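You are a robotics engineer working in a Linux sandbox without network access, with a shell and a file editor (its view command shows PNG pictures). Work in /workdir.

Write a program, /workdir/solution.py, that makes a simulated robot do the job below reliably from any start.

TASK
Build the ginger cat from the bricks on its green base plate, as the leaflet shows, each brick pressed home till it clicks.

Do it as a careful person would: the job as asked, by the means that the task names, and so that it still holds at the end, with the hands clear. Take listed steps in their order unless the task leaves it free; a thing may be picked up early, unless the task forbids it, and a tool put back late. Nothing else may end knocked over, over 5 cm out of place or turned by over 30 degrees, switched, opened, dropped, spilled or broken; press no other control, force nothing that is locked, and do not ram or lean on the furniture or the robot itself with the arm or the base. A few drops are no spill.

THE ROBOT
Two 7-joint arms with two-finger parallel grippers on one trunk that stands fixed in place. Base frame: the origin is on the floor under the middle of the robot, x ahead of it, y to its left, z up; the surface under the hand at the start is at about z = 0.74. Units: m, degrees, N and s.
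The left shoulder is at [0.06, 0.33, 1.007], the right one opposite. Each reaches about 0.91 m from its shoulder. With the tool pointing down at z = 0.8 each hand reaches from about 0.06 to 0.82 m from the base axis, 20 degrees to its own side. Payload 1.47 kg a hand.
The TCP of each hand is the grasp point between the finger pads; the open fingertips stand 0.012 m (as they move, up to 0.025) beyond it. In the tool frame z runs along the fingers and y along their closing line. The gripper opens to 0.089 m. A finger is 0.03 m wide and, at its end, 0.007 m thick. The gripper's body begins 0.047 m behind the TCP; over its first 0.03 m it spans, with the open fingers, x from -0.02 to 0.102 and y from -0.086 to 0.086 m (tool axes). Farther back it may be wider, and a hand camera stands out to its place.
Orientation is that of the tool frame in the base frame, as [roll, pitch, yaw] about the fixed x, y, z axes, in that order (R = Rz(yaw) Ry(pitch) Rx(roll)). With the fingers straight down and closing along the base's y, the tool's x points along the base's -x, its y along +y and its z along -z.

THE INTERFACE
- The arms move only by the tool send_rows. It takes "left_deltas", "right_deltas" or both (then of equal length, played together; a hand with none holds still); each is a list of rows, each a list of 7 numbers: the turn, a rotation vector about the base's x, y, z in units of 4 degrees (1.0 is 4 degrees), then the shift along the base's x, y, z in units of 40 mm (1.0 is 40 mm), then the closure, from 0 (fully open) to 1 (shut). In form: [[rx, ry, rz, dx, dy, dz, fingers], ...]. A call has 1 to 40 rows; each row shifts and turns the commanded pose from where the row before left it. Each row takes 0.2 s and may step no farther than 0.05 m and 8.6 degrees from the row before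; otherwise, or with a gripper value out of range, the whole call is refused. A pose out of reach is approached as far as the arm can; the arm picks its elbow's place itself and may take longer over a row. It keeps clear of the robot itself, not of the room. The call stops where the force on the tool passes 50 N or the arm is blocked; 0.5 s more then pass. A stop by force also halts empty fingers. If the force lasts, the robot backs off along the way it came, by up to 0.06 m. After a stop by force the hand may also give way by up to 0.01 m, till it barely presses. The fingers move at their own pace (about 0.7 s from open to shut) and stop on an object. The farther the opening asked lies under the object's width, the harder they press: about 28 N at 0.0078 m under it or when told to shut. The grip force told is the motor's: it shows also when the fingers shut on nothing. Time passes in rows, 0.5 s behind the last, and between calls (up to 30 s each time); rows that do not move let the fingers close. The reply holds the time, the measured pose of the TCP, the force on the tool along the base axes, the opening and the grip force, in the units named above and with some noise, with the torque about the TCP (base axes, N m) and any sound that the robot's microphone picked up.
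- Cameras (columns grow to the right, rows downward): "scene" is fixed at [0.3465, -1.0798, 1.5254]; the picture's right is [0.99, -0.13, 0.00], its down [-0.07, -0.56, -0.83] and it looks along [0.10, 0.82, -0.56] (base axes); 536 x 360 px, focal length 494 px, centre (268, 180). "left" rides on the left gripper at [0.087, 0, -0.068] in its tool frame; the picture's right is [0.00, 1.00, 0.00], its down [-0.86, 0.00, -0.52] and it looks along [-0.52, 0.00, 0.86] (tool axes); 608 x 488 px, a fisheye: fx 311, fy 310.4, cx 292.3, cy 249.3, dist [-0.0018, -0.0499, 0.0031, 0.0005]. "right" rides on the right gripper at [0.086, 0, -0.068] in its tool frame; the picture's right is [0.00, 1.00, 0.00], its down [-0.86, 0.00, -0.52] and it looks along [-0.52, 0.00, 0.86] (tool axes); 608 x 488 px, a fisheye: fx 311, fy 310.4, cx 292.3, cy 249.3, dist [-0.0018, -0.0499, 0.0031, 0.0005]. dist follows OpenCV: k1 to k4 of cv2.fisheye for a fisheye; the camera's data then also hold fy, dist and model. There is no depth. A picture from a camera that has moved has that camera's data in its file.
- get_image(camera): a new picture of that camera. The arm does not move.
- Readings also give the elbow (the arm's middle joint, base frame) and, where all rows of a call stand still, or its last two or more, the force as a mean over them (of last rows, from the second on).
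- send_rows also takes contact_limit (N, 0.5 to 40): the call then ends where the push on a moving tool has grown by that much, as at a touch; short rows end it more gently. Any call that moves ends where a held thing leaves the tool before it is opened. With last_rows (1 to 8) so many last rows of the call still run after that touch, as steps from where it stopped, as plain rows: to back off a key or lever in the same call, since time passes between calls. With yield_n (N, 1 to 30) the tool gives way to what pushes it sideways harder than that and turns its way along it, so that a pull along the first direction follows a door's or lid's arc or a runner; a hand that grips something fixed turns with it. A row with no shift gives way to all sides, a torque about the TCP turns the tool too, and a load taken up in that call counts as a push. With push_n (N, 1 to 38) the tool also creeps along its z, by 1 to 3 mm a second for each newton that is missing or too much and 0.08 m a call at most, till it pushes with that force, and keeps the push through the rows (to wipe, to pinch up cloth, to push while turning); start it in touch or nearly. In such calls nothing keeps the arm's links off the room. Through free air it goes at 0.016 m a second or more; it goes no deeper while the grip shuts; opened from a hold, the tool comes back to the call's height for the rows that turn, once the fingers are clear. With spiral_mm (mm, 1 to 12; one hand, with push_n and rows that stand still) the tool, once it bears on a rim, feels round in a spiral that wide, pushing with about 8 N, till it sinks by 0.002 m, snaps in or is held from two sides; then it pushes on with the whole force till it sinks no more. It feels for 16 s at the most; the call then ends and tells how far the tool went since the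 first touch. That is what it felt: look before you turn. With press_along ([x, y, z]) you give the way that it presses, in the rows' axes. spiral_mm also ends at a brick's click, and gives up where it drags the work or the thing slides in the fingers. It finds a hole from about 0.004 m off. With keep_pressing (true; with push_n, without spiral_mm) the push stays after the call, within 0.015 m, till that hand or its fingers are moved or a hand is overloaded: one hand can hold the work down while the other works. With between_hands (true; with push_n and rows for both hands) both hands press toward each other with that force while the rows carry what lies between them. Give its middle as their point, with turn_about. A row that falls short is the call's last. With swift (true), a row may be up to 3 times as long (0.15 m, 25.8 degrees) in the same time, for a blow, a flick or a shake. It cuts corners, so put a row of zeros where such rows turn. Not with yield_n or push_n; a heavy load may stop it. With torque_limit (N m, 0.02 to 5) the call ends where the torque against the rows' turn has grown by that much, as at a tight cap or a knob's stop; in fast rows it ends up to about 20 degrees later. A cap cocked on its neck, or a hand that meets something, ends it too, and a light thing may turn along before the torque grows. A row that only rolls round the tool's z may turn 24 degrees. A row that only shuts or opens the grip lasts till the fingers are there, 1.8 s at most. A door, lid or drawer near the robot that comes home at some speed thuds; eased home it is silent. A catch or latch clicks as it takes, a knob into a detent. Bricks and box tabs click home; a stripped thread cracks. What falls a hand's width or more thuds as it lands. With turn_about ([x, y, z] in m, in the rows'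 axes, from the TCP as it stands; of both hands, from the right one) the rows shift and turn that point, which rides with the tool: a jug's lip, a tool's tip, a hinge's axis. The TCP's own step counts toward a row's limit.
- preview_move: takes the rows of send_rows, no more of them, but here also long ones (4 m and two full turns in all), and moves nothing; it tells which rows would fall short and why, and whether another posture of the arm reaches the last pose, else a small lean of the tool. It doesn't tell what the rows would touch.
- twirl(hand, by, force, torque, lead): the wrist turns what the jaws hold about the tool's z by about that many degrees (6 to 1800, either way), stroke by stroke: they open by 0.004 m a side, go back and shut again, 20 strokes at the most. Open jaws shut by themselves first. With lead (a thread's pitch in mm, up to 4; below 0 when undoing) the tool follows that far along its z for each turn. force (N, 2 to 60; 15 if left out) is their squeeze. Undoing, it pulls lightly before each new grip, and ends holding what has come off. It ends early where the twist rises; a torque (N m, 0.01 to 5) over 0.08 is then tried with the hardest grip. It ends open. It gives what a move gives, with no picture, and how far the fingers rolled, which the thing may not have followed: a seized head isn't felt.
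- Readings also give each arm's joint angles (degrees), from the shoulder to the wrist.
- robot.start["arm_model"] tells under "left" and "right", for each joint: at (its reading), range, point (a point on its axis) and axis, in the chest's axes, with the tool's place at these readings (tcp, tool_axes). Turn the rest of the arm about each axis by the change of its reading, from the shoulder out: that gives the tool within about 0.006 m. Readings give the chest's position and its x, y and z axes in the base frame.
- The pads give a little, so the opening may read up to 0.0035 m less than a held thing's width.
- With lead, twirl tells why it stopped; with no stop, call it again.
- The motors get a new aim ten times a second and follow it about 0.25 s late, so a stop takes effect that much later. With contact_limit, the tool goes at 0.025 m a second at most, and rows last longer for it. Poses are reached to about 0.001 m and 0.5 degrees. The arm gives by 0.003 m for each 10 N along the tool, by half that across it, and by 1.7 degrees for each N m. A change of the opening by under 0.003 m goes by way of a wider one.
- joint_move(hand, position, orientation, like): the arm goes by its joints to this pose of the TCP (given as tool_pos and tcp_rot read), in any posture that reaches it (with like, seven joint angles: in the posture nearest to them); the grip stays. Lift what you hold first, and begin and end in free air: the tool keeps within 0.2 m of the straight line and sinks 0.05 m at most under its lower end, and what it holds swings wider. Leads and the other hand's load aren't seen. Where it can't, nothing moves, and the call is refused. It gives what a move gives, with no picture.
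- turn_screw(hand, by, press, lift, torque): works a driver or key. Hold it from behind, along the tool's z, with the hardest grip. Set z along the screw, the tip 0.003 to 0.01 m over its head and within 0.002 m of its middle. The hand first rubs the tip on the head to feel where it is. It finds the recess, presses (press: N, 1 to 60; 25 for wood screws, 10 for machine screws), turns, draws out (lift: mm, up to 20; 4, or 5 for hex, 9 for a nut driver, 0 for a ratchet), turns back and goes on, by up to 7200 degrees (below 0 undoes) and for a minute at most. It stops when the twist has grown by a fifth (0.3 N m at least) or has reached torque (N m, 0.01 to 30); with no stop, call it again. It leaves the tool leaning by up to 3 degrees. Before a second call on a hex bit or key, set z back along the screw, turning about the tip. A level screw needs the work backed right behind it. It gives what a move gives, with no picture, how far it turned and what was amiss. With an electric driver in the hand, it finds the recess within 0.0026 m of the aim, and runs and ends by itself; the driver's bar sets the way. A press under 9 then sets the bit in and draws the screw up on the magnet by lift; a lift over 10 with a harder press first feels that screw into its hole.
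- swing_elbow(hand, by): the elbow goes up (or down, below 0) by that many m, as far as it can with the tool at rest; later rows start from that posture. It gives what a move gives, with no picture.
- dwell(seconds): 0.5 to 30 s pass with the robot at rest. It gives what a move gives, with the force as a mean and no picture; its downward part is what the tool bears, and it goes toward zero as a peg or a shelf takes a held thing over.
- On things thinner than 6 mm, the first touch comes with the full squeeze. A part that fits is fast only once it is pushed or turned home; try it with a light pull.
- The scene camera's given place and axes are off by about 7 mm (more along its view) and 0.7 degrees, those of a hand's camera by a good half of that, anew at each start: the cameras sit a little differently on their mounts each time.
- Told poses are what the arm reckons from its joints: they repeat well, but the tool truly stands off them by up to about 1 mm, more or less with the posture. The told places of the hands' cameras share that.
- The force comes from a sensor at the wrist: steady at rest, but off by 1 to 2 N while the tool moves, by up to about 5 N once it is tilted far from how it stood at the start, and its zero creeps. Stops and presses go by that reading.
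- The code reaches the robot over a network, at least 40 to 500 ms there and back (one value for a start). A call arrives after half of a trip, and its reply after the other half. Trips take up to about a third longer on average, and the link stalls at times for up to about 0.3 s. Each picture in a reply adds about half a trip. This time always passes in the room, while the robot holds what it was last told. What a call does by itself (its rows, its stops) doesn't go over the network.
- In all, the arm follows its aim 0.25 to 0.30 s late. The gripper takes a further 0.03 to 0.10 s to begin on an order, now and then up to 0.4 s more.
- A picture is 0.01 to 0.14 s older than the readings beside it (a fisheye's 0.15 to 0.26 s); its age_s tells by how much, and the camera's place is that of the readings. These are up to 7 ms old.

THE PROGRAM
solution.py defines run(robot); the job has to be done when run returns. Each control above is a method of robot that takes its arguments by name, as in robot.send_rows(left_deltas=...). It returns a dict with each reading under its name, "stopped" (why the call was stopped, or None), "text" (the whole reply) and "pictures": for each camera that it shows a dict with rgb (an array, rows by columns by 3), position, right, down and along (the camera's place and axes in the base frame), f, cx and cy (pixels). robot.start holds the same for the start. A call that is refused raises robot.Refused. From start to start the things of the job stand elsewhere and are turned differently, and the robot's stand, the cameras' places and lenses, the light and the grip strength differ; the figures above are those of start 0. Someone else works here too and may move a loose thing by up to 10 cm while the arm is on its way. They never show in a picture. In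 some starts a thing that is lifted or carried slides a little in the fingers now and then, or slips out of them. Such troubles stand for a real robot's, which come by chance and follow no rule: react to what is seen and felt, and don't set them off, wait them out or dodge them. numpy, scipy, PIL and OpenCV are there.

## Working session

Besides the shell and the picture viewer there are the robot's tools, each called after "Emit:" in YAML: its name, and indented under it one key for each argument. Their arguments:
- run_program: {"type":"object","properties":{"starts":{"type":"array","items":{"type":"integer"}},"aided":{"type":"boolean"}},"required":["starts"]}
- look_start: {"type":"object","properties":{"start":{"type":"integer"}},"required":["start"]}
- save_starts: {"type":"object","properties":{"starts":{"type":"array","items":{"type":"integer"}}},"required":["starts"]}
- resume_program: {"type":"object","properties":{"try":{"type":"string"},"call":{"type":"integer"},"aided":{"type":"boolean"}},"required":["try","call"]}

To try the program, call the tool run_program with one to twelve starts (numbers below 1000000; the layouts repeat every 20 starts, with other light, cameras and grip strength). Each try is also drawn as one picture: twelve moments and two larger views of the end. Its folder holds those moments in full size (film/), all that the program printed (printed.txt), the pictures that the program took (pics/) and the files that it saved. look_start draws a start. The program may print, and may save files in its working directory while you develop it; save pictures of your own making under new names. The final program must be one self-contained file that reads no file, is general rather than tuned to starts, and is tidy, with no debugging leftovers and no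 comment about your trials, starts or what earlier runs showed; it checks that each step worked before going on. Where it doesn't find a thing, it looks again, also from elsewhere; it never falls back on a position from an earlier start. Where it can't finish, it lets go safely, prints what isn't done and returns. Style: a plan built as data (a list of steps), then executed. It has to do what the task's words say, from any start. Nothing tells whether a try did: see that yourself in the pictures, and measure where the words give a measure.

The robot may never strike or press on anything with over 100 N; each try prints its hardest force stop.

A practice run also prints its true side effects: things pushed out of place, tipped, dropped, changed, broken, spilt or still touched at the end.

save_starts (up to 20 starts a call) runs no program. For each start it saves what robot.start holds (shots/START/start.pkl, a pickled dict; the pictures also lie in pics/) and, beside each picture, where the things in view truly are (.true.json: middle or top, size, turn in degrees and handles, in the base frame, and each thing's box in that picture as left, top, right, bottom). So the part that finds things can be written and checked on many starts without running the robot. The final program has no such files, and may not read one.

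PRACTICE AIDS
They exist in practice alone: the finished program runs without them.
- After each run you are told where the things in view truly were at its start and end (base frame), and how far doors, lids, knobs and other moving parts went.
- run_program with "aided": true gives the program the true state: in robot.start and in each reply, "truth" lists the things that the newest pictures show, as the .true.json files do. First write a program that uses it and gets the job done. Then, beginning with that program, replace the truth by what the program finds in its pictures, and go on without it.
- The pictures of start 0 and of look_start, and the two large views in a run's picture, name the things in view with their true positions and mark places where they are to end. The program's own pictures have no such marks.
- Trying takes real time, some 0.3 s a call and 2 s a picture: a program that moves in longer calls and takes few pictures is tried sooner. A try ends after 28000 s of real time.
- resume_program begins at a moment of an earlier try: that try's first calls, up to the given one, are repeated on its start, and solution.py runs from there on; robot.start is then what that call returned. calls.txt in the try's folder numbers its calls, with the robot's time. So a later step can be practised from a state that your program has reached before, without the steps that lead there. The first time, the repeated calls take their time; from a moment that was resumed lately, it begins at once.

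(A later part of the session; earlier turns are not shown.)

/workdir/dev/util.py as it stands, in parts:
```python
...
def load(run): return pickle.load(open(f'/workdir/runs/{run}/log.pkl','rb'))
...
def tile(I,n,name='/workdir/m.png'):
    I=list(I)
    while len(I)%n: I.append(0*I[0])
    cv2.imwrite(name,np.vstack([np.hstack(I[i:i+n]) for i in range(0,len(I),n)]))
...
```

View /workdir/m.png

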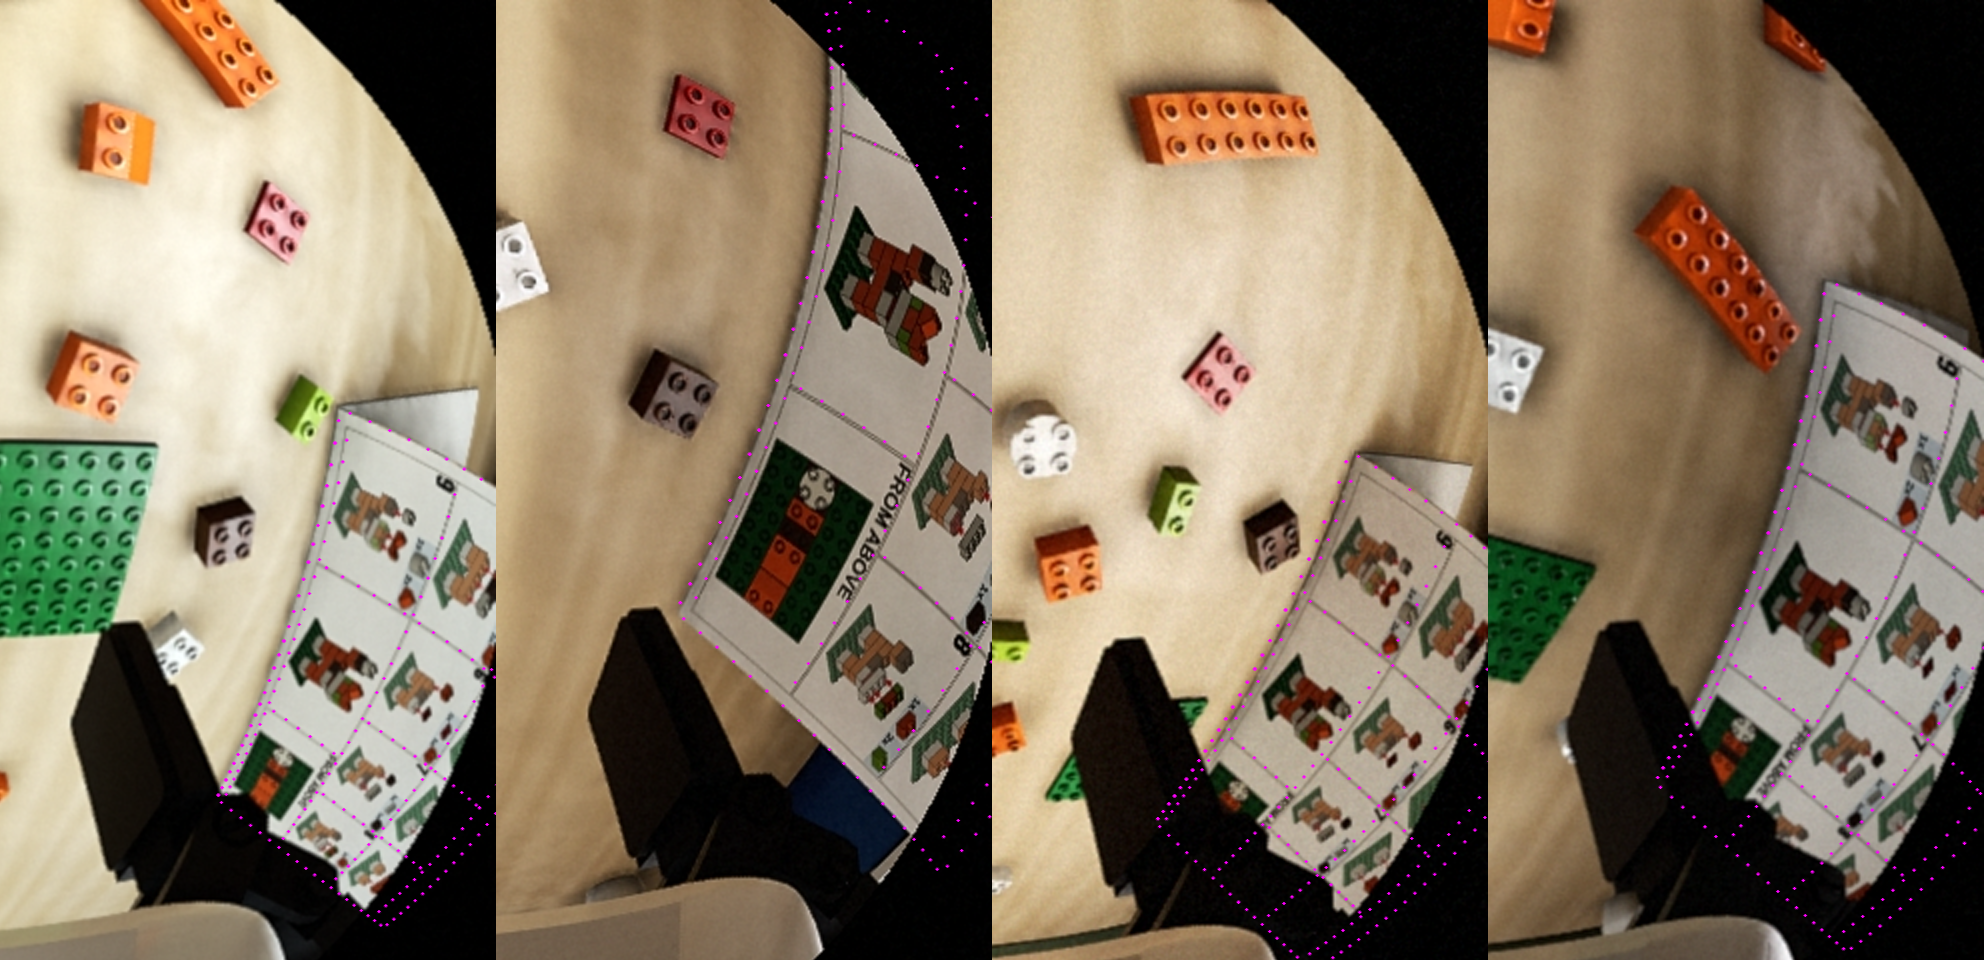

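```bash
cd /workdir; ls dev; cat dev/p1_vision.py
```

```text
M9.pkl
exphead.py
geo.py
leaf.py
leaf0.png
leaf1.png
leaf2.png
mounts.pkl
p1_vision.py
p2_find.py
stiff.py
t1.py
t2.py
t3.py
t4.py
util.py
"""Build the brick cat of the leaflet on its base plate.

Things are found by fitting edge models of them to the pictures of the hand cameras. Each hand camera is
calibrated on the base plate. A held brick and the model are measured in one picture, lined up, and the brick is
pressed straight down until it clicks.
"""
from collections import Counter, namedtuple

import cv2
import numpy as np
from scipy.spatial.transform import Rotation

# ---------------------------------------------------------------------------------------------------- the plan

PITCH, BRICK, FLAT, PLAY = 0.016, 0.0192, 0.0064, 0.0002
STUD_HEIGHT, STUD_RADIUS, STUD_BORE = 0.0046, 0.0048, 0.0027
TABLE = 0.74

# along: the brick's middle in studs from the plate's middle, toward the head; height: its foot above the plate;
# turn: degrees about the vertical; studs: how many studs it is pressed onto.
Step = namedtuple("Step", "panel colour shape along height turn studs")
PLAN = [
    Step(2, "white", "2x2", 2, 0, 0, 4),
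    Step(2, "white", "2x2", -2, 0, 0, 4),
    Step(3, "orange", "2x2", 2, BRICK, 0, 4),
    Step(3, "orange", "2x2", -2, BRICK, 0, 4),
    Step(4, "orange", "2x6", 0, 2 * BRICK, 0, 8),
    Step(5, "white", "2x2", 2, 3 * BRICK, 0, 4),
    Step(5, "brown", "2x2", 0, 3 * BRICK, 0, 4),
    Step(5, "orange", "2x2", -2, 3 * BRICK, 0, 4),
    Step(6, "red", "flat", 2, 4 * BRICK, 0, 4),
    Step(6, "orange", "2x2", -3, 4 * BRICK, 0, 2),
    Step(7, "white", "2x4", 2, 4 * BRICK + FLAT, 0, 4),
    Step(7, "brown", "2x2", -3, 5 * BRICK, 0, 4),
    Step(8, "lime", "1x2", 3.5, 5 * BRICK + FLAT, 0, 2),
    Step(8, "orange", "2x2", 2, 5 * BRICK + FLAT, 0, 4),
    Step(8, "lime", "1x2", 0.5, 5 * BRICK + FLAT, 0, 2),
    Step(9, "orange", "slope", 3, 6 * BRICK + FLAT, 180, 4),
    Step(9, "orange", "slope", 1, 6 * BRICK + FLAT, 0, 4),
    Step(9, "white", "round", -3, 6 * BRICK, 0, 4),
]

# ---------------------------------------------------------------------------------------------------- geometry

EX, EY, EZ = np.eye(3)


def pose(place=(0, 0, 0), turn=(0, 0, 0)):
    """4x4 pose from a place and a rotation vector in degrees."""
    m = np.eye(4)
    m[:3, :3] = Rotation.from_rotvec(np.array(turn, float), degrees=True).as_matrix()
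    m[:3, 3] = place
    return m


def upright(x, y, z, yaw):
    return pose((x, y, z), (0, 0, yaw))


def apply(m, points):
    return np.asarray(points) @ m[:3, :3].T + m[:3, 3]


def turn_of(m):
    return Rotation.from_matrix(m[:3, :3]).as_rotvec(degrees=True)


def bearing(v):
    return np.degrees(np.arctan2(v[1], v[0]))


def yaw_of(m):
    return bearing(m[:3, 0])


def direction(angle):
    return np.array([np.cos(np.radians(angle)), np.sin(np.radians(angle)), 0])


def wrap(angle, period=360):
    return (angle + period / 2) % period - period / 2


def unit(v):
    return v / np.maximum(np.linalg.norm(v, axis=-1, keepdims=True), 1e-12)


def grid(*axes):
    return np.stack(np.meshgrid(*axes, indexing="ij"), -1).reshape(-1, len(axes))


def spread(half, step):
    """Values from -half to half, at most a step apart, zero among them."""
    return np.linspace(-half, half, 2 * int(np.ceil(half / step)) + 1)


inv, norm = np.linalg.inv, np.linalg.norm


def line_samples(a, b, side1, side2, step):
    """Edge samples, each: point, tangent and the outward normals of the two faces that meet there."""
    a, b = np.array(a, float), np.array(b, float)
    count = max(1, int(round(norm(b - a) / step)))
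    return [(a + (b - a) * (i + 0.5) / count, unit(b - a), side1, side2) for i in range(count)]


def ring_samples(centre, radius, face, step, wall=False):
    count = 4 * int(np.ceil(np.pi * radius / 2 / step))
    spokes = [direction(360 * (i + 0.5) / count) for i in range(count)]
    return [(centre + radius * s, np.cross(EZ, s), face, s if wall else face) for s in spokes]


class Shape:
    """Edge model of a brick. Origin: middle of its foot; x along its columns of studs; a slope falls toward +x."""
    STEP = 0.0025

    def __init__(self, columns, rows, height, symmetry, form="box"):
        self.symmetry, self.height = symmetry, height
        a, b = self.half = np.array([columns, rows]) * PITCH / 2 - PLAY / 2
        self.studs = (grid(range(columns), range(rows)) - (np.array([columns, rows]) - 1) / 2) * PITCH
        profile = [(-a, 0), (a, 0), (a, height), (-a, height)]
        if form == "slope":
            profile[2:3] = [(a, 0.004), (0, height)]
            self.studs = self.studs[self.studs[:, 0] < 0]
        profile = np.array([(x, 0, z) for x, z in profile])
        normals = unit(np.cross(EY, np.roll(profile, -1, 0) - profile))
        planes = [(*n, n @ p) for n, p in zip(normals, profile)] + [(*EY, b), (*-EY, b)]
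        corners = [p + s * b * EY for p in profile for s in (-1, 1)]
        edges = []
        if form == "round":
            edges += ring_samples(0 * EZ, a, -EZ, self.STEP, True) + ring_samples(height * EZ, a, EZ, self.STEP, True)
            planes += [(*direction(t), a) for t in range(15, 360, 30)]
            corners = [a * direction(t) + z * EZ for t in range(0, 360, 30) for z in (0, height)]
        else:
            for i, p in enumerate(profile):
                edges += line_samples(p - b * EY, p + b * EY, normals[i], normals[i - 1], self.STEP)
                for side in (-EY, EY):
                    edges += line_samples(profile[i - 1] + b * side, p + b * side, normals[i - 1], side, self.STEP)
        outline = len(edges)
        for x, y in self.studs:
            for radius in (STUD_RADIUS, STUD_BORE):
                edges += ring_samples(np.array([x, y, height + STUD_HEIGHT]), radius, EZ, self.STEP)
        self.edges = np.array(edges)
        self.outline = np.arange(len(edges)) < outline
        self.planes, self.corners = np.array(planes), np.array(corners)
        self.middle = np.array([0, 0, height / 2])

    def hides(self, place, eye, points):
        """Which of the points this brick, at that place, hides from the eye."""
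        back = inv(place)
        points, eye = apply(back, points), apply(back, eye)
        hidden = solid_hides(self.planes, eye, points)
        low = ~hidden & (points[:, 2] < self.height + STUD_HEIGHT - 0.0005)
        if eye[2] > self.height + 0.02 and low.any():
            slant = (eye - points[low])[:, :2] / (eye - points[low])[:, 2:]
            for z in (self.height + STUD_HEIGHT / 2, self.height + STUD_HEIGHT):
                passing = points[low, :2] + slant * (z - points[low, 2:])
                hidden[low] |= norm(passing[:, None] - self.studs, axis=2).min(1) < STUD_RADIUS + 0.0005
        return hidden


def solid_hides(planes, eye, points):
    """Which lines from the points to the eye cross the convex solid."""
    outside = points @ planes[:, :3].T - (planes[:, 3] + 0.0003)
    rate = unit(eye - points) @ planes[:, :3].T + 1e-12
    crossing = -outside / rate
    enter = np.where(rate < 0, crossing, -np.inf).max(1)
    leave = np.where(rate > 0, crossing, np.inf).min(1)
    return leave > np.maximum(enter, 0.003)


def box_planes(low, high):
    return np.c_[np.vstack([np.eye(3), -np.eye(3)]), np.r_[high, -np.array(low)]]


SHAPES = {
    "2x2": Shape(2, 2, BRICK, 90), "2x4": Shape(4, 2, BRICK, 180), "2x6": Shape(6, 2, BRICK, 180),
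    "1x2": Shape(1, 2, BRICK, 180), "flat": Shape(2, 2, FLAT, 90), "slope": Shape(2, 2, BRICK, 360, "slope"),
    "round": Shape(2, 2, BRICK, 90, "round"),
}
PLATE = Shape(8, 6, FLAT, 180)


def finger_reach(opening):
    """How far the fingertips stand beyond the TCP."""
    return np.interp(opening, [0, 0.016, 0.032, 0.049, 0.0615, 0.089], [0.0246, 0.025, 0.0247, 0.023, 0.0208, 0.0122])


# ---------------------------------------------------------------------------------------------------- pictures

def sample(image, pixels):
    """Bilinear values of the image at an array of pixels (rows, columns, 2)."""
    return cv2.remap(image, np.asarray(pixels, np.float32), None, cv2.INTER_LINEAR)


def gradients(rgb, gamma):
    image = cv2.GaussianBlur(255 * (rgb.astype(np.float32) / 255 + 0.02) ** gamma, (0, 0), 0.6)
    return cv2.Scharr(image, -1, 1, 0, scale=1 / 32), cv2.Scharr(image, -1, 0, 1, scale=1 / 32)


class View:
    """A picture of a hand camera with its geometry and its edges.

    Edges are told from noise on a perceptual scale (grain) and located in near-linear light (gx, gy), where blur
    does not shift them.
    """

    def __init__(self, picture, tool, opening, mount):
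        self.rgb, self.tool, self.opening = picture["rgb"], tool, opening
        axes = Rotation.from_matrix(np.array([picture[k] for k in ("right", "down", "along")]).T)
        self.told = pose(picture["position"], axes.as_rotvec(degrees=True))
        self.camera = self.told @ mount
        self.focal = np.array([picture["f"], picture["fy"]])
        self.centre = np.array([picture["cx"], picture["cy"]])
        self.lens = np.r_[np.array(picture["dist"])[::-1], 1]
        self.gx, self.gy = gradients(self.rgb, 1.8)
        gx, gy = gradients(self.rgb, 0.75)
        xx, xy, yy = (gx * gx).sum(2), (gx * gy).sum(2), (gy * gy).sum(2)
        self.power = xx + yy
        self.faint = 2 + 1.5 * float(np.sqrt(np.percentile(self.power[40:280, 120:480], 40)))
        level = self.power + self.faint ** 2 + 0.3 * cv2.GaussianBlur(self.power, (0, 0), 2)
        self.grain = {0: np.dstack([(xx - yy) / level, 2 * xy / level])}

    @property
    def eye(self):
        return self.camera[:3, 3]

    def project(self, points, camera=None):
        camera = self.camera if camera is None else camera
        p = (np.asarray(points) - camera[:3, 3]) @ camera[:3, :3]
        r = np.maximum(np.hypot(p[..., 0], p[..., 1]), 1e-9)
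        angle = np.minimum(np.arctan2(r, p[..., 2]), 1.45)
        return self.centre + self.focal * p[..., :2] * (angle * np.polyval(self.lens, angle ** 2) / r)[..., None]

    def on_level(self, pixels, z):
        """Where the pixels' rays meet the level z."""
        p = (np.asarray(pixels, float) - self.centre) / self.focal
        bent = np.minimum(norm(p, axis=-1, keepdims=True), 1.1)
        angle = bent
        for _ in range(12):
            angle = bent / np.polyval(self.lens, angle ** 2)
        rays = np.concatenate([unit(p) * np.sin(angle), np.cos(angle)], -1) @ self.camera[:3, :3].T
        return self.eye + rays * (z - self.eye[2]) / np.minimum(rays[..., 2:], -0.01)

    def shows(self, points):
        """Which points lie in the picture and not behind the gripper."""
        pixels = self.project(points)
        shown = (pixels > 3).all(1) & (pixels < np.array(self.rgb.shape[1::-1]) - 4).all(1)
        shown &= norm((pixels - self.centre) / self.focal, axis=1) < 0.97
        back = inv(self.tool)
        points, eye = apply(back, points), apply(back, self.eye)
        y, z = self.opening / 2 + 0.0008, finger_reach(self.opening)
        boxes = [((-0.016, y, z - 0.06), (0.016, y + 0.008, z + 0.001)),
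                 ((-0.016, y, z - 0.06), (0.016, y + 0.014, z - 0.019)),
                 ((-0.02, y + 0.002, -0.06), (0.02, 0.075, z - 0.045))]
        for low, high in boxes:
            for flip in ((1, 1, 1), (1, -1, 1)):
                shown &= ~solid_hides(box_planes(low, high), eye * flip, points * flip)
        return shown & (unit(points - eye) @ (0.44, 0, 0.9) > 0)

    def across(self, points, tangents):
        """Pixels of edge samples and the unit normals of the edges there."""
        pixels = self.project(points)
        along = unit(self.project(points + 1e-4 * tangents) - pixels)
        return pixels, along[..., ::-1] * (1, -1)

    def support(self, pixels, normals, blur=0):
        """From -1 to 1: how clearly the picture has an edge with that normal at each pixel."""
        if blur not in self.grain:
            self.grain[blur] = cv2.GaussianBlur(self.grain[0], (0, 0), blur)
        grain = sample(self.grain[blur], pixels if pixels.ndim == 3 else pixels[None]).reshape(pixels.shape)
        x, y = np.moveaxis(normals.astype(np.float32), -1, 0)
        return grain[..., 0] * (x * x - y * y) + grain[..., 1] * (2 * x * y)

    def nearest_edges(self, pixels, normals, reach):
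        """Distance along each normal to the likeliest edge within reach, and how far to trust it."""
        steps = spread(reach + 1, 0.5)
        at = pixels[:, None] + steps[:, None] * normals[:, None]
        gx, gy = sample(self.gx, at), sample(self.gy, at)
        nx, ny = normals[:, 0, None, None], normals[:, 1, None, None]
        rise = cv2.blur(norm(gx * nx + gy * ny, axis=2), (3, 1))
        trust = np.maximum(self.support(at, normals[:, None]), 0)
        peak = (rise[:, 1:-1] > rise[:, :-2]) & (rise[:, 1:-1] >= rise[:, 2:])
        best = (peak * (trust * np.exp(-(steps / reach) ** 2))[:, 1:-1]).argmax(1) + 1
        rows = np.arange(len(pixels))
        before, top, after = (rise[rows, best + i] for i in (-1, 0, 1))
        fraction = np.clip(0.5 * (after - before) / np.maximum(2 * top - before - after, 1e-6), -0.5, 0.5)
        return steps[best] + fraction * (steps[1] - steps[0]), trust[rows, best] * peak[rows, best - 1]


def facing(edges, eye):
    sight = unit(eye - edges[..., 0, :])
    return np.maximum((sight * edges[..., 2, :]).sum(-1), (sight * edges[..., 3, :]).sum(-1)) > 0.1


def moved(edges, m):
    edges = edges @ m[:3, :3].T
    edges[..., 0, :] += m[:3, 3]
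    return edges


def visible_edges(view, parts, place, others=()):
    """The edge samples that the view shows of the parts (shape, pose) of a body at a place, in the body's frame."""
    edges = np.concatenate([moved(shape.edges, m) for shape, m in parts])
    world = moved(edges, place)
    keep = facing(world, view.eye) & view.shows(world[:, 0])
    for shape, m in [(shape, place @ m) for shape, m in parts] + list(others):
        keep[keep] = ~shape.hides(m, view.eye, world[keep, 0])
    return edges[keep]


def align(groups, model, leeway, reaches):
    """Robust least squares of edge samples against pictures.

    groups: (view, edges); model(x) gives for each group the body's and the camera's pose; leeway: how far each
    parameter is expected to be from zero; reaches: the search distance in pixels of each round.
    """
    leeway = np.array(leeway, float)
    x = np.zeros(len(leeway))

    def pixels(values):
        return np.concatenate([view.project(apply(body, edges[:, 0]), camera)
                               for (view, edges), (body, camera) in zip(groups, model(values * leeway))])

    for reach in reaches:
        now = pixels(x)
        found, first = [], 0
        for (view, edges), (body, _) in zip(groups, model(x * leeway)):
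            if len(edges):
                world = moved(edges, body)
                normals = view.across(world[:, 0], world[:, 1])[1]
                found.append((normals, *view.nearest_edges(now[first:first + len(edges)], normals, reach)))
                first += len(edges)
        if not found:
            break
        normals, gap, trust = (np.concatenate(column) for column in zip(*found))
        slope = np.stack([((pixels(x + 0.01 * e) - now) * normals).sum(1) / 0.01 for e in np.eye(len(x))], 1)
        change = np.zeros(len(x))
        for scale in (reach, reach / 2, reach / 3):
            weight = trust / (1 + ((gap - slope @ change) / scale) ** 2) ** 2
            change = np.linalg.solve(slope.T * weight @ slope + np.eye(len(x)), slope.T * weight @ gap - x)
        x += change
    return x * leeway


def nudge(place, x):
    """The pose shifted by x[:3] and turned about its own origin by x[3:], both in base axes."""
    m = pose(place[:3, 3] + x[:3], x[3:6])
    m[:3, :3] = m[:3, :3] @ place[:3, :3]
    return m


def refine(view, edges, place, leeway, reaches=(3, 2, 1.5)):
    return nudge(place, align([(view, edges)], lambda x: [(nudge(place, x), view.camera)], leeway, reaches))


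def agreement(view, edges, place):
    """Mean support that the picture gives to the edges of a body at a place."""
    if len(edges) < 8:
        return 0.0
    world = moved(edges, place)
    return float(view.support(*view.across(world[:, 0], world[:, 1])).mean())
```

```bash
cd /workdir; cat dev/p2_find.py; cat dev/util.py; cat dev/exphead.py
```

```text
# ---------------------------------------------------------------------------------------------------- finding things

WORK_AREA = np.array([[0.15, -0.66], [0.88, 0.66]])
ALONE = np.eye(4)


def search(view, edges, places, half, step, chance=0.0):
    """Try each place, shifted over the level by up to half (x, y in its own heading); best score and place."""
    shifts = grid(spread(half[0], step), spread(half[1], step)).astype(np.float32)
    blur = round(step * view.focal[0] / norm(view.eye - places[0][:3, 3])) / 2
    best = -np.inf, places[0]
    for place in places:
        world = moved(edges, place)
        world = world[facing(world, view.eye)]
        if not len(world):
            continue
        pixels, normals = view.across(world[:, 0], world[:, 1])
        axes = np.array([direction(yaw_of(place)), direction(yaw_of(place) + 90)])
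        rate = (view.project(world[:, 0] + 0.001 * axes[:, None]) - pixels) / 0.001
        at = shifts @ rate.reshape(2, -1).astype(np.float32) + pixels.reshape(-1).astype(np.float32)
        scores = view.support(at.reshape(len(shifts), -1, 2), normals, blur).sum(1) - chance * len(world)
        if scores.max() > best[0]:
            best = scores.max(), pose(shifts[scores.argmax()] @ axes) @ place
    return best


def turned(place, angles):
    return [nudge(place, np.array([0, 0, 0, 0, 0, angle])) for angle in angles]


def silhouette(view, points, grow=0):
    """Mask of the convex outline of the points, grown or shrunk by that many pixels."""
    mask = np.zeros(view.rgb.shape[:2], np.uint8)
    hull = cv2.convexHull(np.round(view.project(points)).astype(np.int32))
    cv2.fillConvexPoly(mask, hull, 1)
    if grow:
        cv2.polylines(mask, [hull], True, int(grow > 0), 2 * abs(grow))
    return mask > 0


def level_map(view, z, step, steepest):
    """Points of a level within the work area, their pixels, and which of them the view shows steeply enough."""
    xs, ys = (np.arange(low, high, step) for low, high in WORK_AREA.T)
    points = grid(xs, ys, [z])
    shown = norm(points[:, :2] - view.eye[:2], axis=1) < (view.eye[2] - z) * np.tan(np.radians(steepest))
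    shown[shown] = view.shows(points[shown])
    points = points.reshape(len(xs), len(ys), 3)
    return points, view.project(points), shown.reshape(len(xs), len(ys))


def relative_light(view):
    """The picture in linear light, divided by the colour of the table: free of exposure and colour cast."""
    light = (view.rgb.astype(np.float32) / 255) ** 2.2
    _, pixels, shown = level_map(view, TABLE, 0.008, 55)
    seen = sample(light, pixels)[shown]
    r, g, b = seen.T
    wood = seen[(r > 0.9 * g) & (r < 2.2 * g) & (b < 0.9 * g) & (b > 0.15 * g) & (g > 0.03)]
    return light / (np.median(wood, axis=0) if len(wood) > 20 else light[40:280, 120:480].mean((0, 1)))


def fit_model(view, parts, guess, half=0.005, rough=False):
    """Pose and agreement of the plate with the bricks on it, near a guess. rough: the camera is not calibrated."""
    edges = visible_edges(view, parts, guess)
    if len(edges) < 60:
        return guess, 0.0
    lifts = spread(0.012, 0.003) if rough else [0]
    places = [pose(lift * EZ) @ p for p in turned(guess, spread(4, 1.4)) for lift in lifts]
    place = search(view, edges[::1 + len(edges) // 400 * 2], places, (half, half), 0.0013)[1]
    leeway = (0.003, 0.003, 0.005, 0.5, 0.5, 2) if rough else (0.003, 0.003, 0.001, 0.03, 0.03, 2)
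    place = refine(view, visible_edges(view, parts, place), place, leeway, (4, 3, 2, 2))
    edges = visible_edges(view, parts, place)
    place = refine(view, edges, place, leeway, (1.5, 1.5, 1.5))
    return place, agreement(view, edges, place)


def guess_plate(view):
    """The place of a plate-sized rectangle that covers the most green, or None."""
    points, pixels, shown = level_map(view, TABLE + FLAT, 0.002, 66)
    r, g, b = np.moveaxis(sample(view.rgb, pixels).astype(np.float32), -1, 0)
    green = shown & (g > 1.15 * r + 6) & (g > b + 4) & (b - r > -0.45 * (g - r))
    votes = np.where(green, 1, -0.3 * shown).astype(np.float32)
    row, column = np.unravel_index(cv2.blur(green.astype(np.float32), (55, 55)).argmax(), green.shape)
    best = 400, None
    for yaw in range(0, 180, 2):
        c, s, _ = direction(yaw)
        to_map = np.array([[c, s, column - 80 * (c + s)], [-s, c, row - 80 * (c - s)]])
        patch = cv2.warpAffine(votes, to_map, (161, 161), flags=cv2.WARP_INVERSE_MAP | cv2.INTER_LINEAR)
        _, score, _, at = cv2.minMaxLoc(cv2.boxFilter(patch, -1, (49, 65), normalize=False))
        if score > best[0]:
            y, x = to_map @ (*at, 1) * 0.002
            best = score, upright(points[0, 0, 0] + x, points[0, 0, 1] + y, TABLE, yaw)
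    return best[1]


class Brick:
    """A loose brick as one picture shows it."""

    def __init__(self, view, shape, place):
        self.shape, self.place, self.colour = shape, place, None
        self.body = SHAPES[shape]
        edges = visible_edges(view, [(self.body, ALONE)], place)
        self.agreement = agreement(view, edges, place)
        self.score = len(edges) * (self.agreement - 0.25)
        self.distance = norm(view.eye - self.middle)
        self.whole = view.shows(self.corners).mean() > 0.8

    @property
    def middle(self):
        return apply(self.place, self.body.middle)

    @property
    def corners(self):
        return apply(self.place, self.body.corners)


def colour_features(light):
    r, g, b = (light * (1.0, 0.72, 0.38)).T
    chroma = np.maximum(r, g) - np.minimum(g, b)
    vivid = chroma >= np.percentile(chroma, 60)
    return np.median(chroma[vivid]), np.median(((g - b) / np.maximum(r - b, 1e-3))[vivid]), np.percentile(r, 15), np.median(g), np.percentile(g / np.maximum(r, 1e-3), 25), np.median(b / np.maximum(r, 1e-3))


def fit_brick(view, shape, guess, half, angles):
    body = SHAPES[shape]
    place = search(view, body.edges[::2], turned(guess, angles), half, 0.0018, 0.1)[1]
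    for reaches in ((3, 2), (1.5, 1.5)):
        edges = visible_edges(view, [(body, ALONE)], place)
        place = refine(view, edges, place, (0.003, 0.003, 0.0003, 0, 0, 5), reaches)
    return Brick(view, shape, place)


def identify(view, spot):
    """The brick that best explains the edges round a spot on the table."""
    fits = []
    for shape, body in SHAPES.items():
        angles = np.arange(0, body.symmetry, min(10, 0.18 / body.half.max()))
        fits.append(fit_brick(view, shape, upright(*spot[:2], TABLE, 0), body.half * 0.8 + 0.004, angles))
    best = max(fits, key=lambda brick: brick.score)
    best.fits = fits
    return best


def find_bricks(view, hidden):
    """The loose bricks in a view; hidden: corner points of the solids that are known to be something else."""
    light = relative_light(view)
    points, pixels, shown = level_map(view, TABLE + 0.014, 0.002, 54)
    sharp = np.minimum(norm(view.grain[0], axis=2) / 0.65, 1) ** 4
    shown = cv2.erode(shown.astype(np.uint8), np.ones((3, 3), np.uint8)) > 0
    open_spots = cv2.erode(shown.astype(np.uint8), np.ones((7, 7), np.uint8)) > 0
    for corners in hidden:
        sharp[silhouette(view, corners, 5)] = 0
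    bricks = []
    for _ in range(30):
        amount = cv2.GaussianBlur(sample(sharp, pixels) * shown, (0, 0), 6)
        one_way = cv2.GaussianBlur(sample(unit(view.grain[0]) * sharp[..., None], pixels) * shown[..., None], (0, 0), 6)
        busy = (amount - norm(one_way, axis=2)) * open_spots
        if busy.max() < 0.04:
            break
        spot = points.reshape(-1, 3)[busy.argmax()]
        open_spots &= norm(points - spot, axis=2) > 0.022
        brick = identify(view, spot)
        brick.busy = busy.max()
        if brick.agreement > 0.27:
            sharp[silhouette(view, brick.corners, 5)] = 0
            brick.features = colour_features(light[silhouette(view, brick.corners, -1)])
            bricks.append(brick)
    return bricks


def leaflet_model():
    """Edges of the leaning A3 leaflet with its ruled panels, and the corners of it and its stand.

    Origin: the middle of its foot; x points from its face to its back.
    """
    up, face = np.array([0.5, 0, 0.866]), np.array([-0.866, 0, 0.5])
    lines = [((-0.21, 0), (0.21, 0))] * 2 + [((-0.21, 0.297), (0.21, 0.297))]
    lines += [((y, 0), (y, 0.297)) for y in (-0.21, 0.21)]
    lines += [((-0.2, v), (0.2, v)) for v in (0.008, 0.094, 0.181, 0.267)]
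    lines += [((y, 0.094), (y, 0.267)) for y in (-0.1005, 0, 0.1005)]
    lines += [((y, 0.008), (y, 0.094)) for y in (-0.05, 0.1005)]
    edges = [e for (y0, v0), (y1, v1) in lines for e in line_samples(y0 * EY + v0 * up, y1 * EY + v1 * up, face, face, 0.015)]
    corners = [(x, y, z) for x, z in ((0, 0), (0.149, 0.257), (0.17, 0)) for y in np.linspace(-0.21, 0.21, 9)]
    return np.array(edges), np.array(corners)


LEAFLET_EDGES, LEAFLET_CORNERS = leaflet_model()


def find_leaflet(views):
    """Pose and agreement of the leaflet: a coarse search over the far part of the table, then a fit."""
    spots = grid(np.arange(0.45, 1.0, 0.008), np.arange(-0.6, 0.6, 0.016), [TABLE])
    scores = []
    for yaw in range(-40, 41, 2):
        edges, total = moved(LEAFLET_EDGES[::4], upright(0, 0, 0, yaw)), 0
        for view in views:
            points = (spots[:, None] + edges[:, 0]).astype(np.float32)
            total = total + view.support(*view.across(points, 10 * edges[:, 1]), 3).sum(1)
        scores += [(total[i], upright(*spots[i], yaw)) for i in np.argsort(total)[-2:]]
    fits = []
    for _, guess in sorted(scores, key=lambda s: -s[0])[:8]:
        groups = [(view, LEAFLET_EDGES[view.shows(apply(guess, LEAFLET_EDGES[:, 0]))]) for view in views]
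        x = align(groups, lambda x: [(nudge(guess, x), view.camera) for view in views], (0.01, 0.01, 0.002, 0, 0.5, 2), (6, 4, 3, 2))
        place = nudge(guess, x)
        fits.append((sum(len(edges) * agreement(view, edges, place) for view, edges in groups), place, sum(len(e) for _, e in groups)))
    score, place, count = max(fits, key=lambda f: f[0])
    return place, score / max(count, 60)
import sys,glob,pickle,time
sys.path.insert(0,'/workdir/dev')
for f in sorted(glob.glob('/workdir/dev/p[0-9]_*.py')): exec(compile(open(f).read(),f,'exec'))
def toolpose(read,h):
    return pose(read[h+'_tool_pos'],Rotation.from_euler('xyz',read[h+'_tcp_rot'],degrees=True).as_rotvec(degrees=True))
def mkview(l,mount=None):
    h=l['hand']; return View(l['pic'],toolpose(l['read'],h),l['read'][h+'_opening'],l.get('mount',np.eye(4)) if mount is None else mount)
def load(run): return pickle.load(open(f'/workdir/runs/{run}/log.pkl','rb'))
def draw(view,sets,box=None,z=3):
    im=cv2.resize(view.rgb[...,::-1],None,fx=z,fy=z,interpolation=cv2.INTER_CUBIC)
    for k,(edges,place) in enumerate(sets):
        for p in view.project(apply(place,edges[:,0])):
            cv2.circle(im,tuple(np.round(((p+.5)*z-.5)*16).astype(int).tolist()),16 if z>1.5 else 8,[(255,0,255),(255,255,0),(255,0,0)][k%3],-1,cv2.LINE_AA,4)
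    if box is not None:
        im=cv2.copyMakeBorder(im,200*z,200*z,200*z,200*z,cv2.BORDER_CONSTANT)
        x0,y0,x1,y1=[(int(b)+200)*z for b in box]; im=im[y0:y1,x0:x1]
    return im
def around(view,p,r):
    u,v=view.project(p).astype(int); return (u-r,v-r,u+r,v+r)
def tile(I,n,name='/workdir/m.png'):
    I=list(I)
    while len(I)%n: I.append(0*I[0])
    cv2.imwrite(name,np.vstack([np.hstack(I[i:i+n]) for i in range(0,len(I),n)]))
NAMES={'two-by-two brick':'2x2','two-by-four':'2x4','two-by-six':'2x6','one-by-two':'1x2','building plate':'flat','sloped':'slope','round':'round'}
def kind(t):
    c=t['name'].split()[0]; c='lime' if c=='light' else c
    return c,([v for k,v in NAMES.items() if k in t['name']] or ['plate'])[-1]
def tpose(t): return upright(*t['centre'][:2],t['foot_top_z'][0],t['yaw']+(90 if 'one-by' in t['name'] else 0))
np.set_printoptions(suppress=True,precision=3,linewidth=170)
import numpy as np, time, pickle
from scipy.spatial.transform import Rotation as Ro
H=0.0192
def run(robot):
    st={'r':robot.start,'truth':robot.start['truth']}; log=[]
    psi0={'left':0.,'right':0.}
    def show(tag,r,h):
        extra=[l[:70] for l in r['text'].split('\n') if not l.startswith(('left','right','chest','clock'))]
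        print(tag,r[h+'_tool_pos'],r[h+'_tcp_rot'],'F',r[h+'_contact_force'],r[h+'_moment'],'o',r[h+'_opening'],r[h+'_gripper_force'],extra,flush=True)
    def send(h,rows,tag='',**k):
        st['r']=r=robot.send_rows(**{h+'_deltas':rows},**k)
        if tag or r['stopped'] or 'heard' in r['text']: show(tag,r,h)
        return r
    def pos(h): return np.array(st['r'][h+'_tool_pos'])
    def goto(h,p,psi,g=0,step=0.035,tag='',**k):
        d=np.array(p)-pos(h); w=psi-psi0[h]
        e=np.degrees((Ro.from_euler('xyz',[180,0,180+psi0[h]],degrees=True)*Ro.from_euler('xyz',st['r'][h+'_tcp_rot'],degrees=True).inv()).as_rotvec())
        n=int(max(1,np.ceil(np.linalg.norm(d)/step),np.ceil(abs(w)/8)))
        psi0[h]=psi
        pre=[list(e/4)+[0,0,0,g]] if np.linalg.norm(e)>0.5 else []
        return send(h,pre+[[0,0,w/n/4]+list(d/n/0.04)+[g]]*n,tag and tag+str(np.round(p,4)),**k)
    def pic(h,tag):
        r=robot.get_image(camera=h); log.append(dict(tag=tag,hand=h,pic=r['pictures'][h],read={k:v for k,v in st['r'].items() if k not in('pictures','truth')},truth=r.get('truth')))
        st['truth']=r['truth']; return r
    def tr(r,*ii): print('   truth',[(r['truth'][i]['centre'],r['truth'][i]['yaw'],r['truth'][i]['tilt']) for i in ii])
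    T=robot.start['truth']
    park={'left':([0.35,0.45,1.0],90),'right':([0.35,-0.45,1.0],-90)}
    goto('left',*park['left']); goto('right',*park['right']); last=None
```

```bash
cd /workdir; cat dev/t4.py | head -60; cat > dev/t5.py <<'E'
exec(open('/workdir/dev/util.py').read())
M=pickle.load(open('/workdir/dev/mounts.pkl','rb'))
L=load('008_start0')
S=[l for l in L if l['tag']=='survey']
tile([l['pic']['rgb'][...,::-1] for l in S],3)
print([l['tag'] for l in L])
for t in L[0]['truth'][:3]: print(t)
E
python dev/t5.py
```

```text
from util import *
parts=[(PLATE,np.eye(4))];out={};I=[]
for s in (0,1,2,3,5,6,10,11,14,15):
    L=load(f'008_start{s}');T=L[0]['truth'];P0=tpose(T[0]);V=[mkview(l) for l in L];Ms={}
    t=time.time();res=[]
    for v,l in zip(V,L):
        if l['tag']=='survey':
            g=guess_plate(v)
            if g is not None:
                P,a=fit_model(v,parts,g,.008,True);res.append((int(norm((P-P0)[:3,3])*1000),round(a,2)))
    print(s,'plate',res,round(time.time()-t,1))
    for h in('left','right'):   # mount from the truth
        G=[(v,visible_edges(v,[(SHAPES.get(kind(t)[1],PLATE),tpose(t)) for t in l['truth']],np.eye(4))) for v,l in zip(V,L) if l['hand']==h]
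        M=np.eye(4)
        for g,re in (([(v,e[(abs(e[:,0,2]-.751)>.0003)&(e[:,0,2]<.762)]) for v,e in G],(14,10,8,6,5,4,3)),(G,(3,2,2,1.5,1.5))):
            M=nudge(M,align(g,lambda x:[(np.eye(4),v.told@nudge(M,x)) for v,_ in g],[.005]*3+[.5]*3,re))
        Ms[h]=M
    V=[mkview(l,Ms[l['hand']]) for l in L if l['tag']=='survey']
    t=time.time();F,a=find_leaflet([V[0],V[1],V[3]]);out[s]=Ms,F
    B=apply(inv(F),[t['centre'] for t in T]);d=np.hypot(np.minimum(B[:,0],0),np.maximum(abs(B[:,1])-.21,0))
    print('   leaflet',F[:3,3],turn_of(F),round(a,2),round(time.time()-t,1),'plate',d[0].round(3),'nearest',np.sort(d[1:])[:3])
    I.append(draw(V[0],[(LEAFLET_EDGES,F)],(360,0,608,480),2))
pickle.dump(out,open('mounts.pkl','wb'));tile(I[1:3]+I[7:8]+I[9:],4)
['survey', 'survey', 'survey', 'pick2', 'pick4', 'pick7', 'survey', 'survey', 'survey', 'pick5', 'pick10', 'pick13']
{'name': 'green base plate', 'centre': [0.507, 0.084, 0.745], 'size': [0.128, 0.096, 0.011], 'yaw': -26.0, 'tilt': 0, 'foot_top_z': [0.74, 0.751]}
{'name': 'white two-by-two brick', 'centre': [0.682, -0.082, 0.752], 'size': [0.032, 0.032, 0.023], 'yaw': 154.0, 'tilt': 0, 'foot_top_z': [0.74, 0.763]}
{'name': 'white two-by-two brick', 'centre': [0.482, -0.03, 0.752], 'size': [0.032, 0.032, 0.023], 'yaw': -72.0, 'tilt': 0, 'foot_top_z': [0.74, 0.763]}
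```

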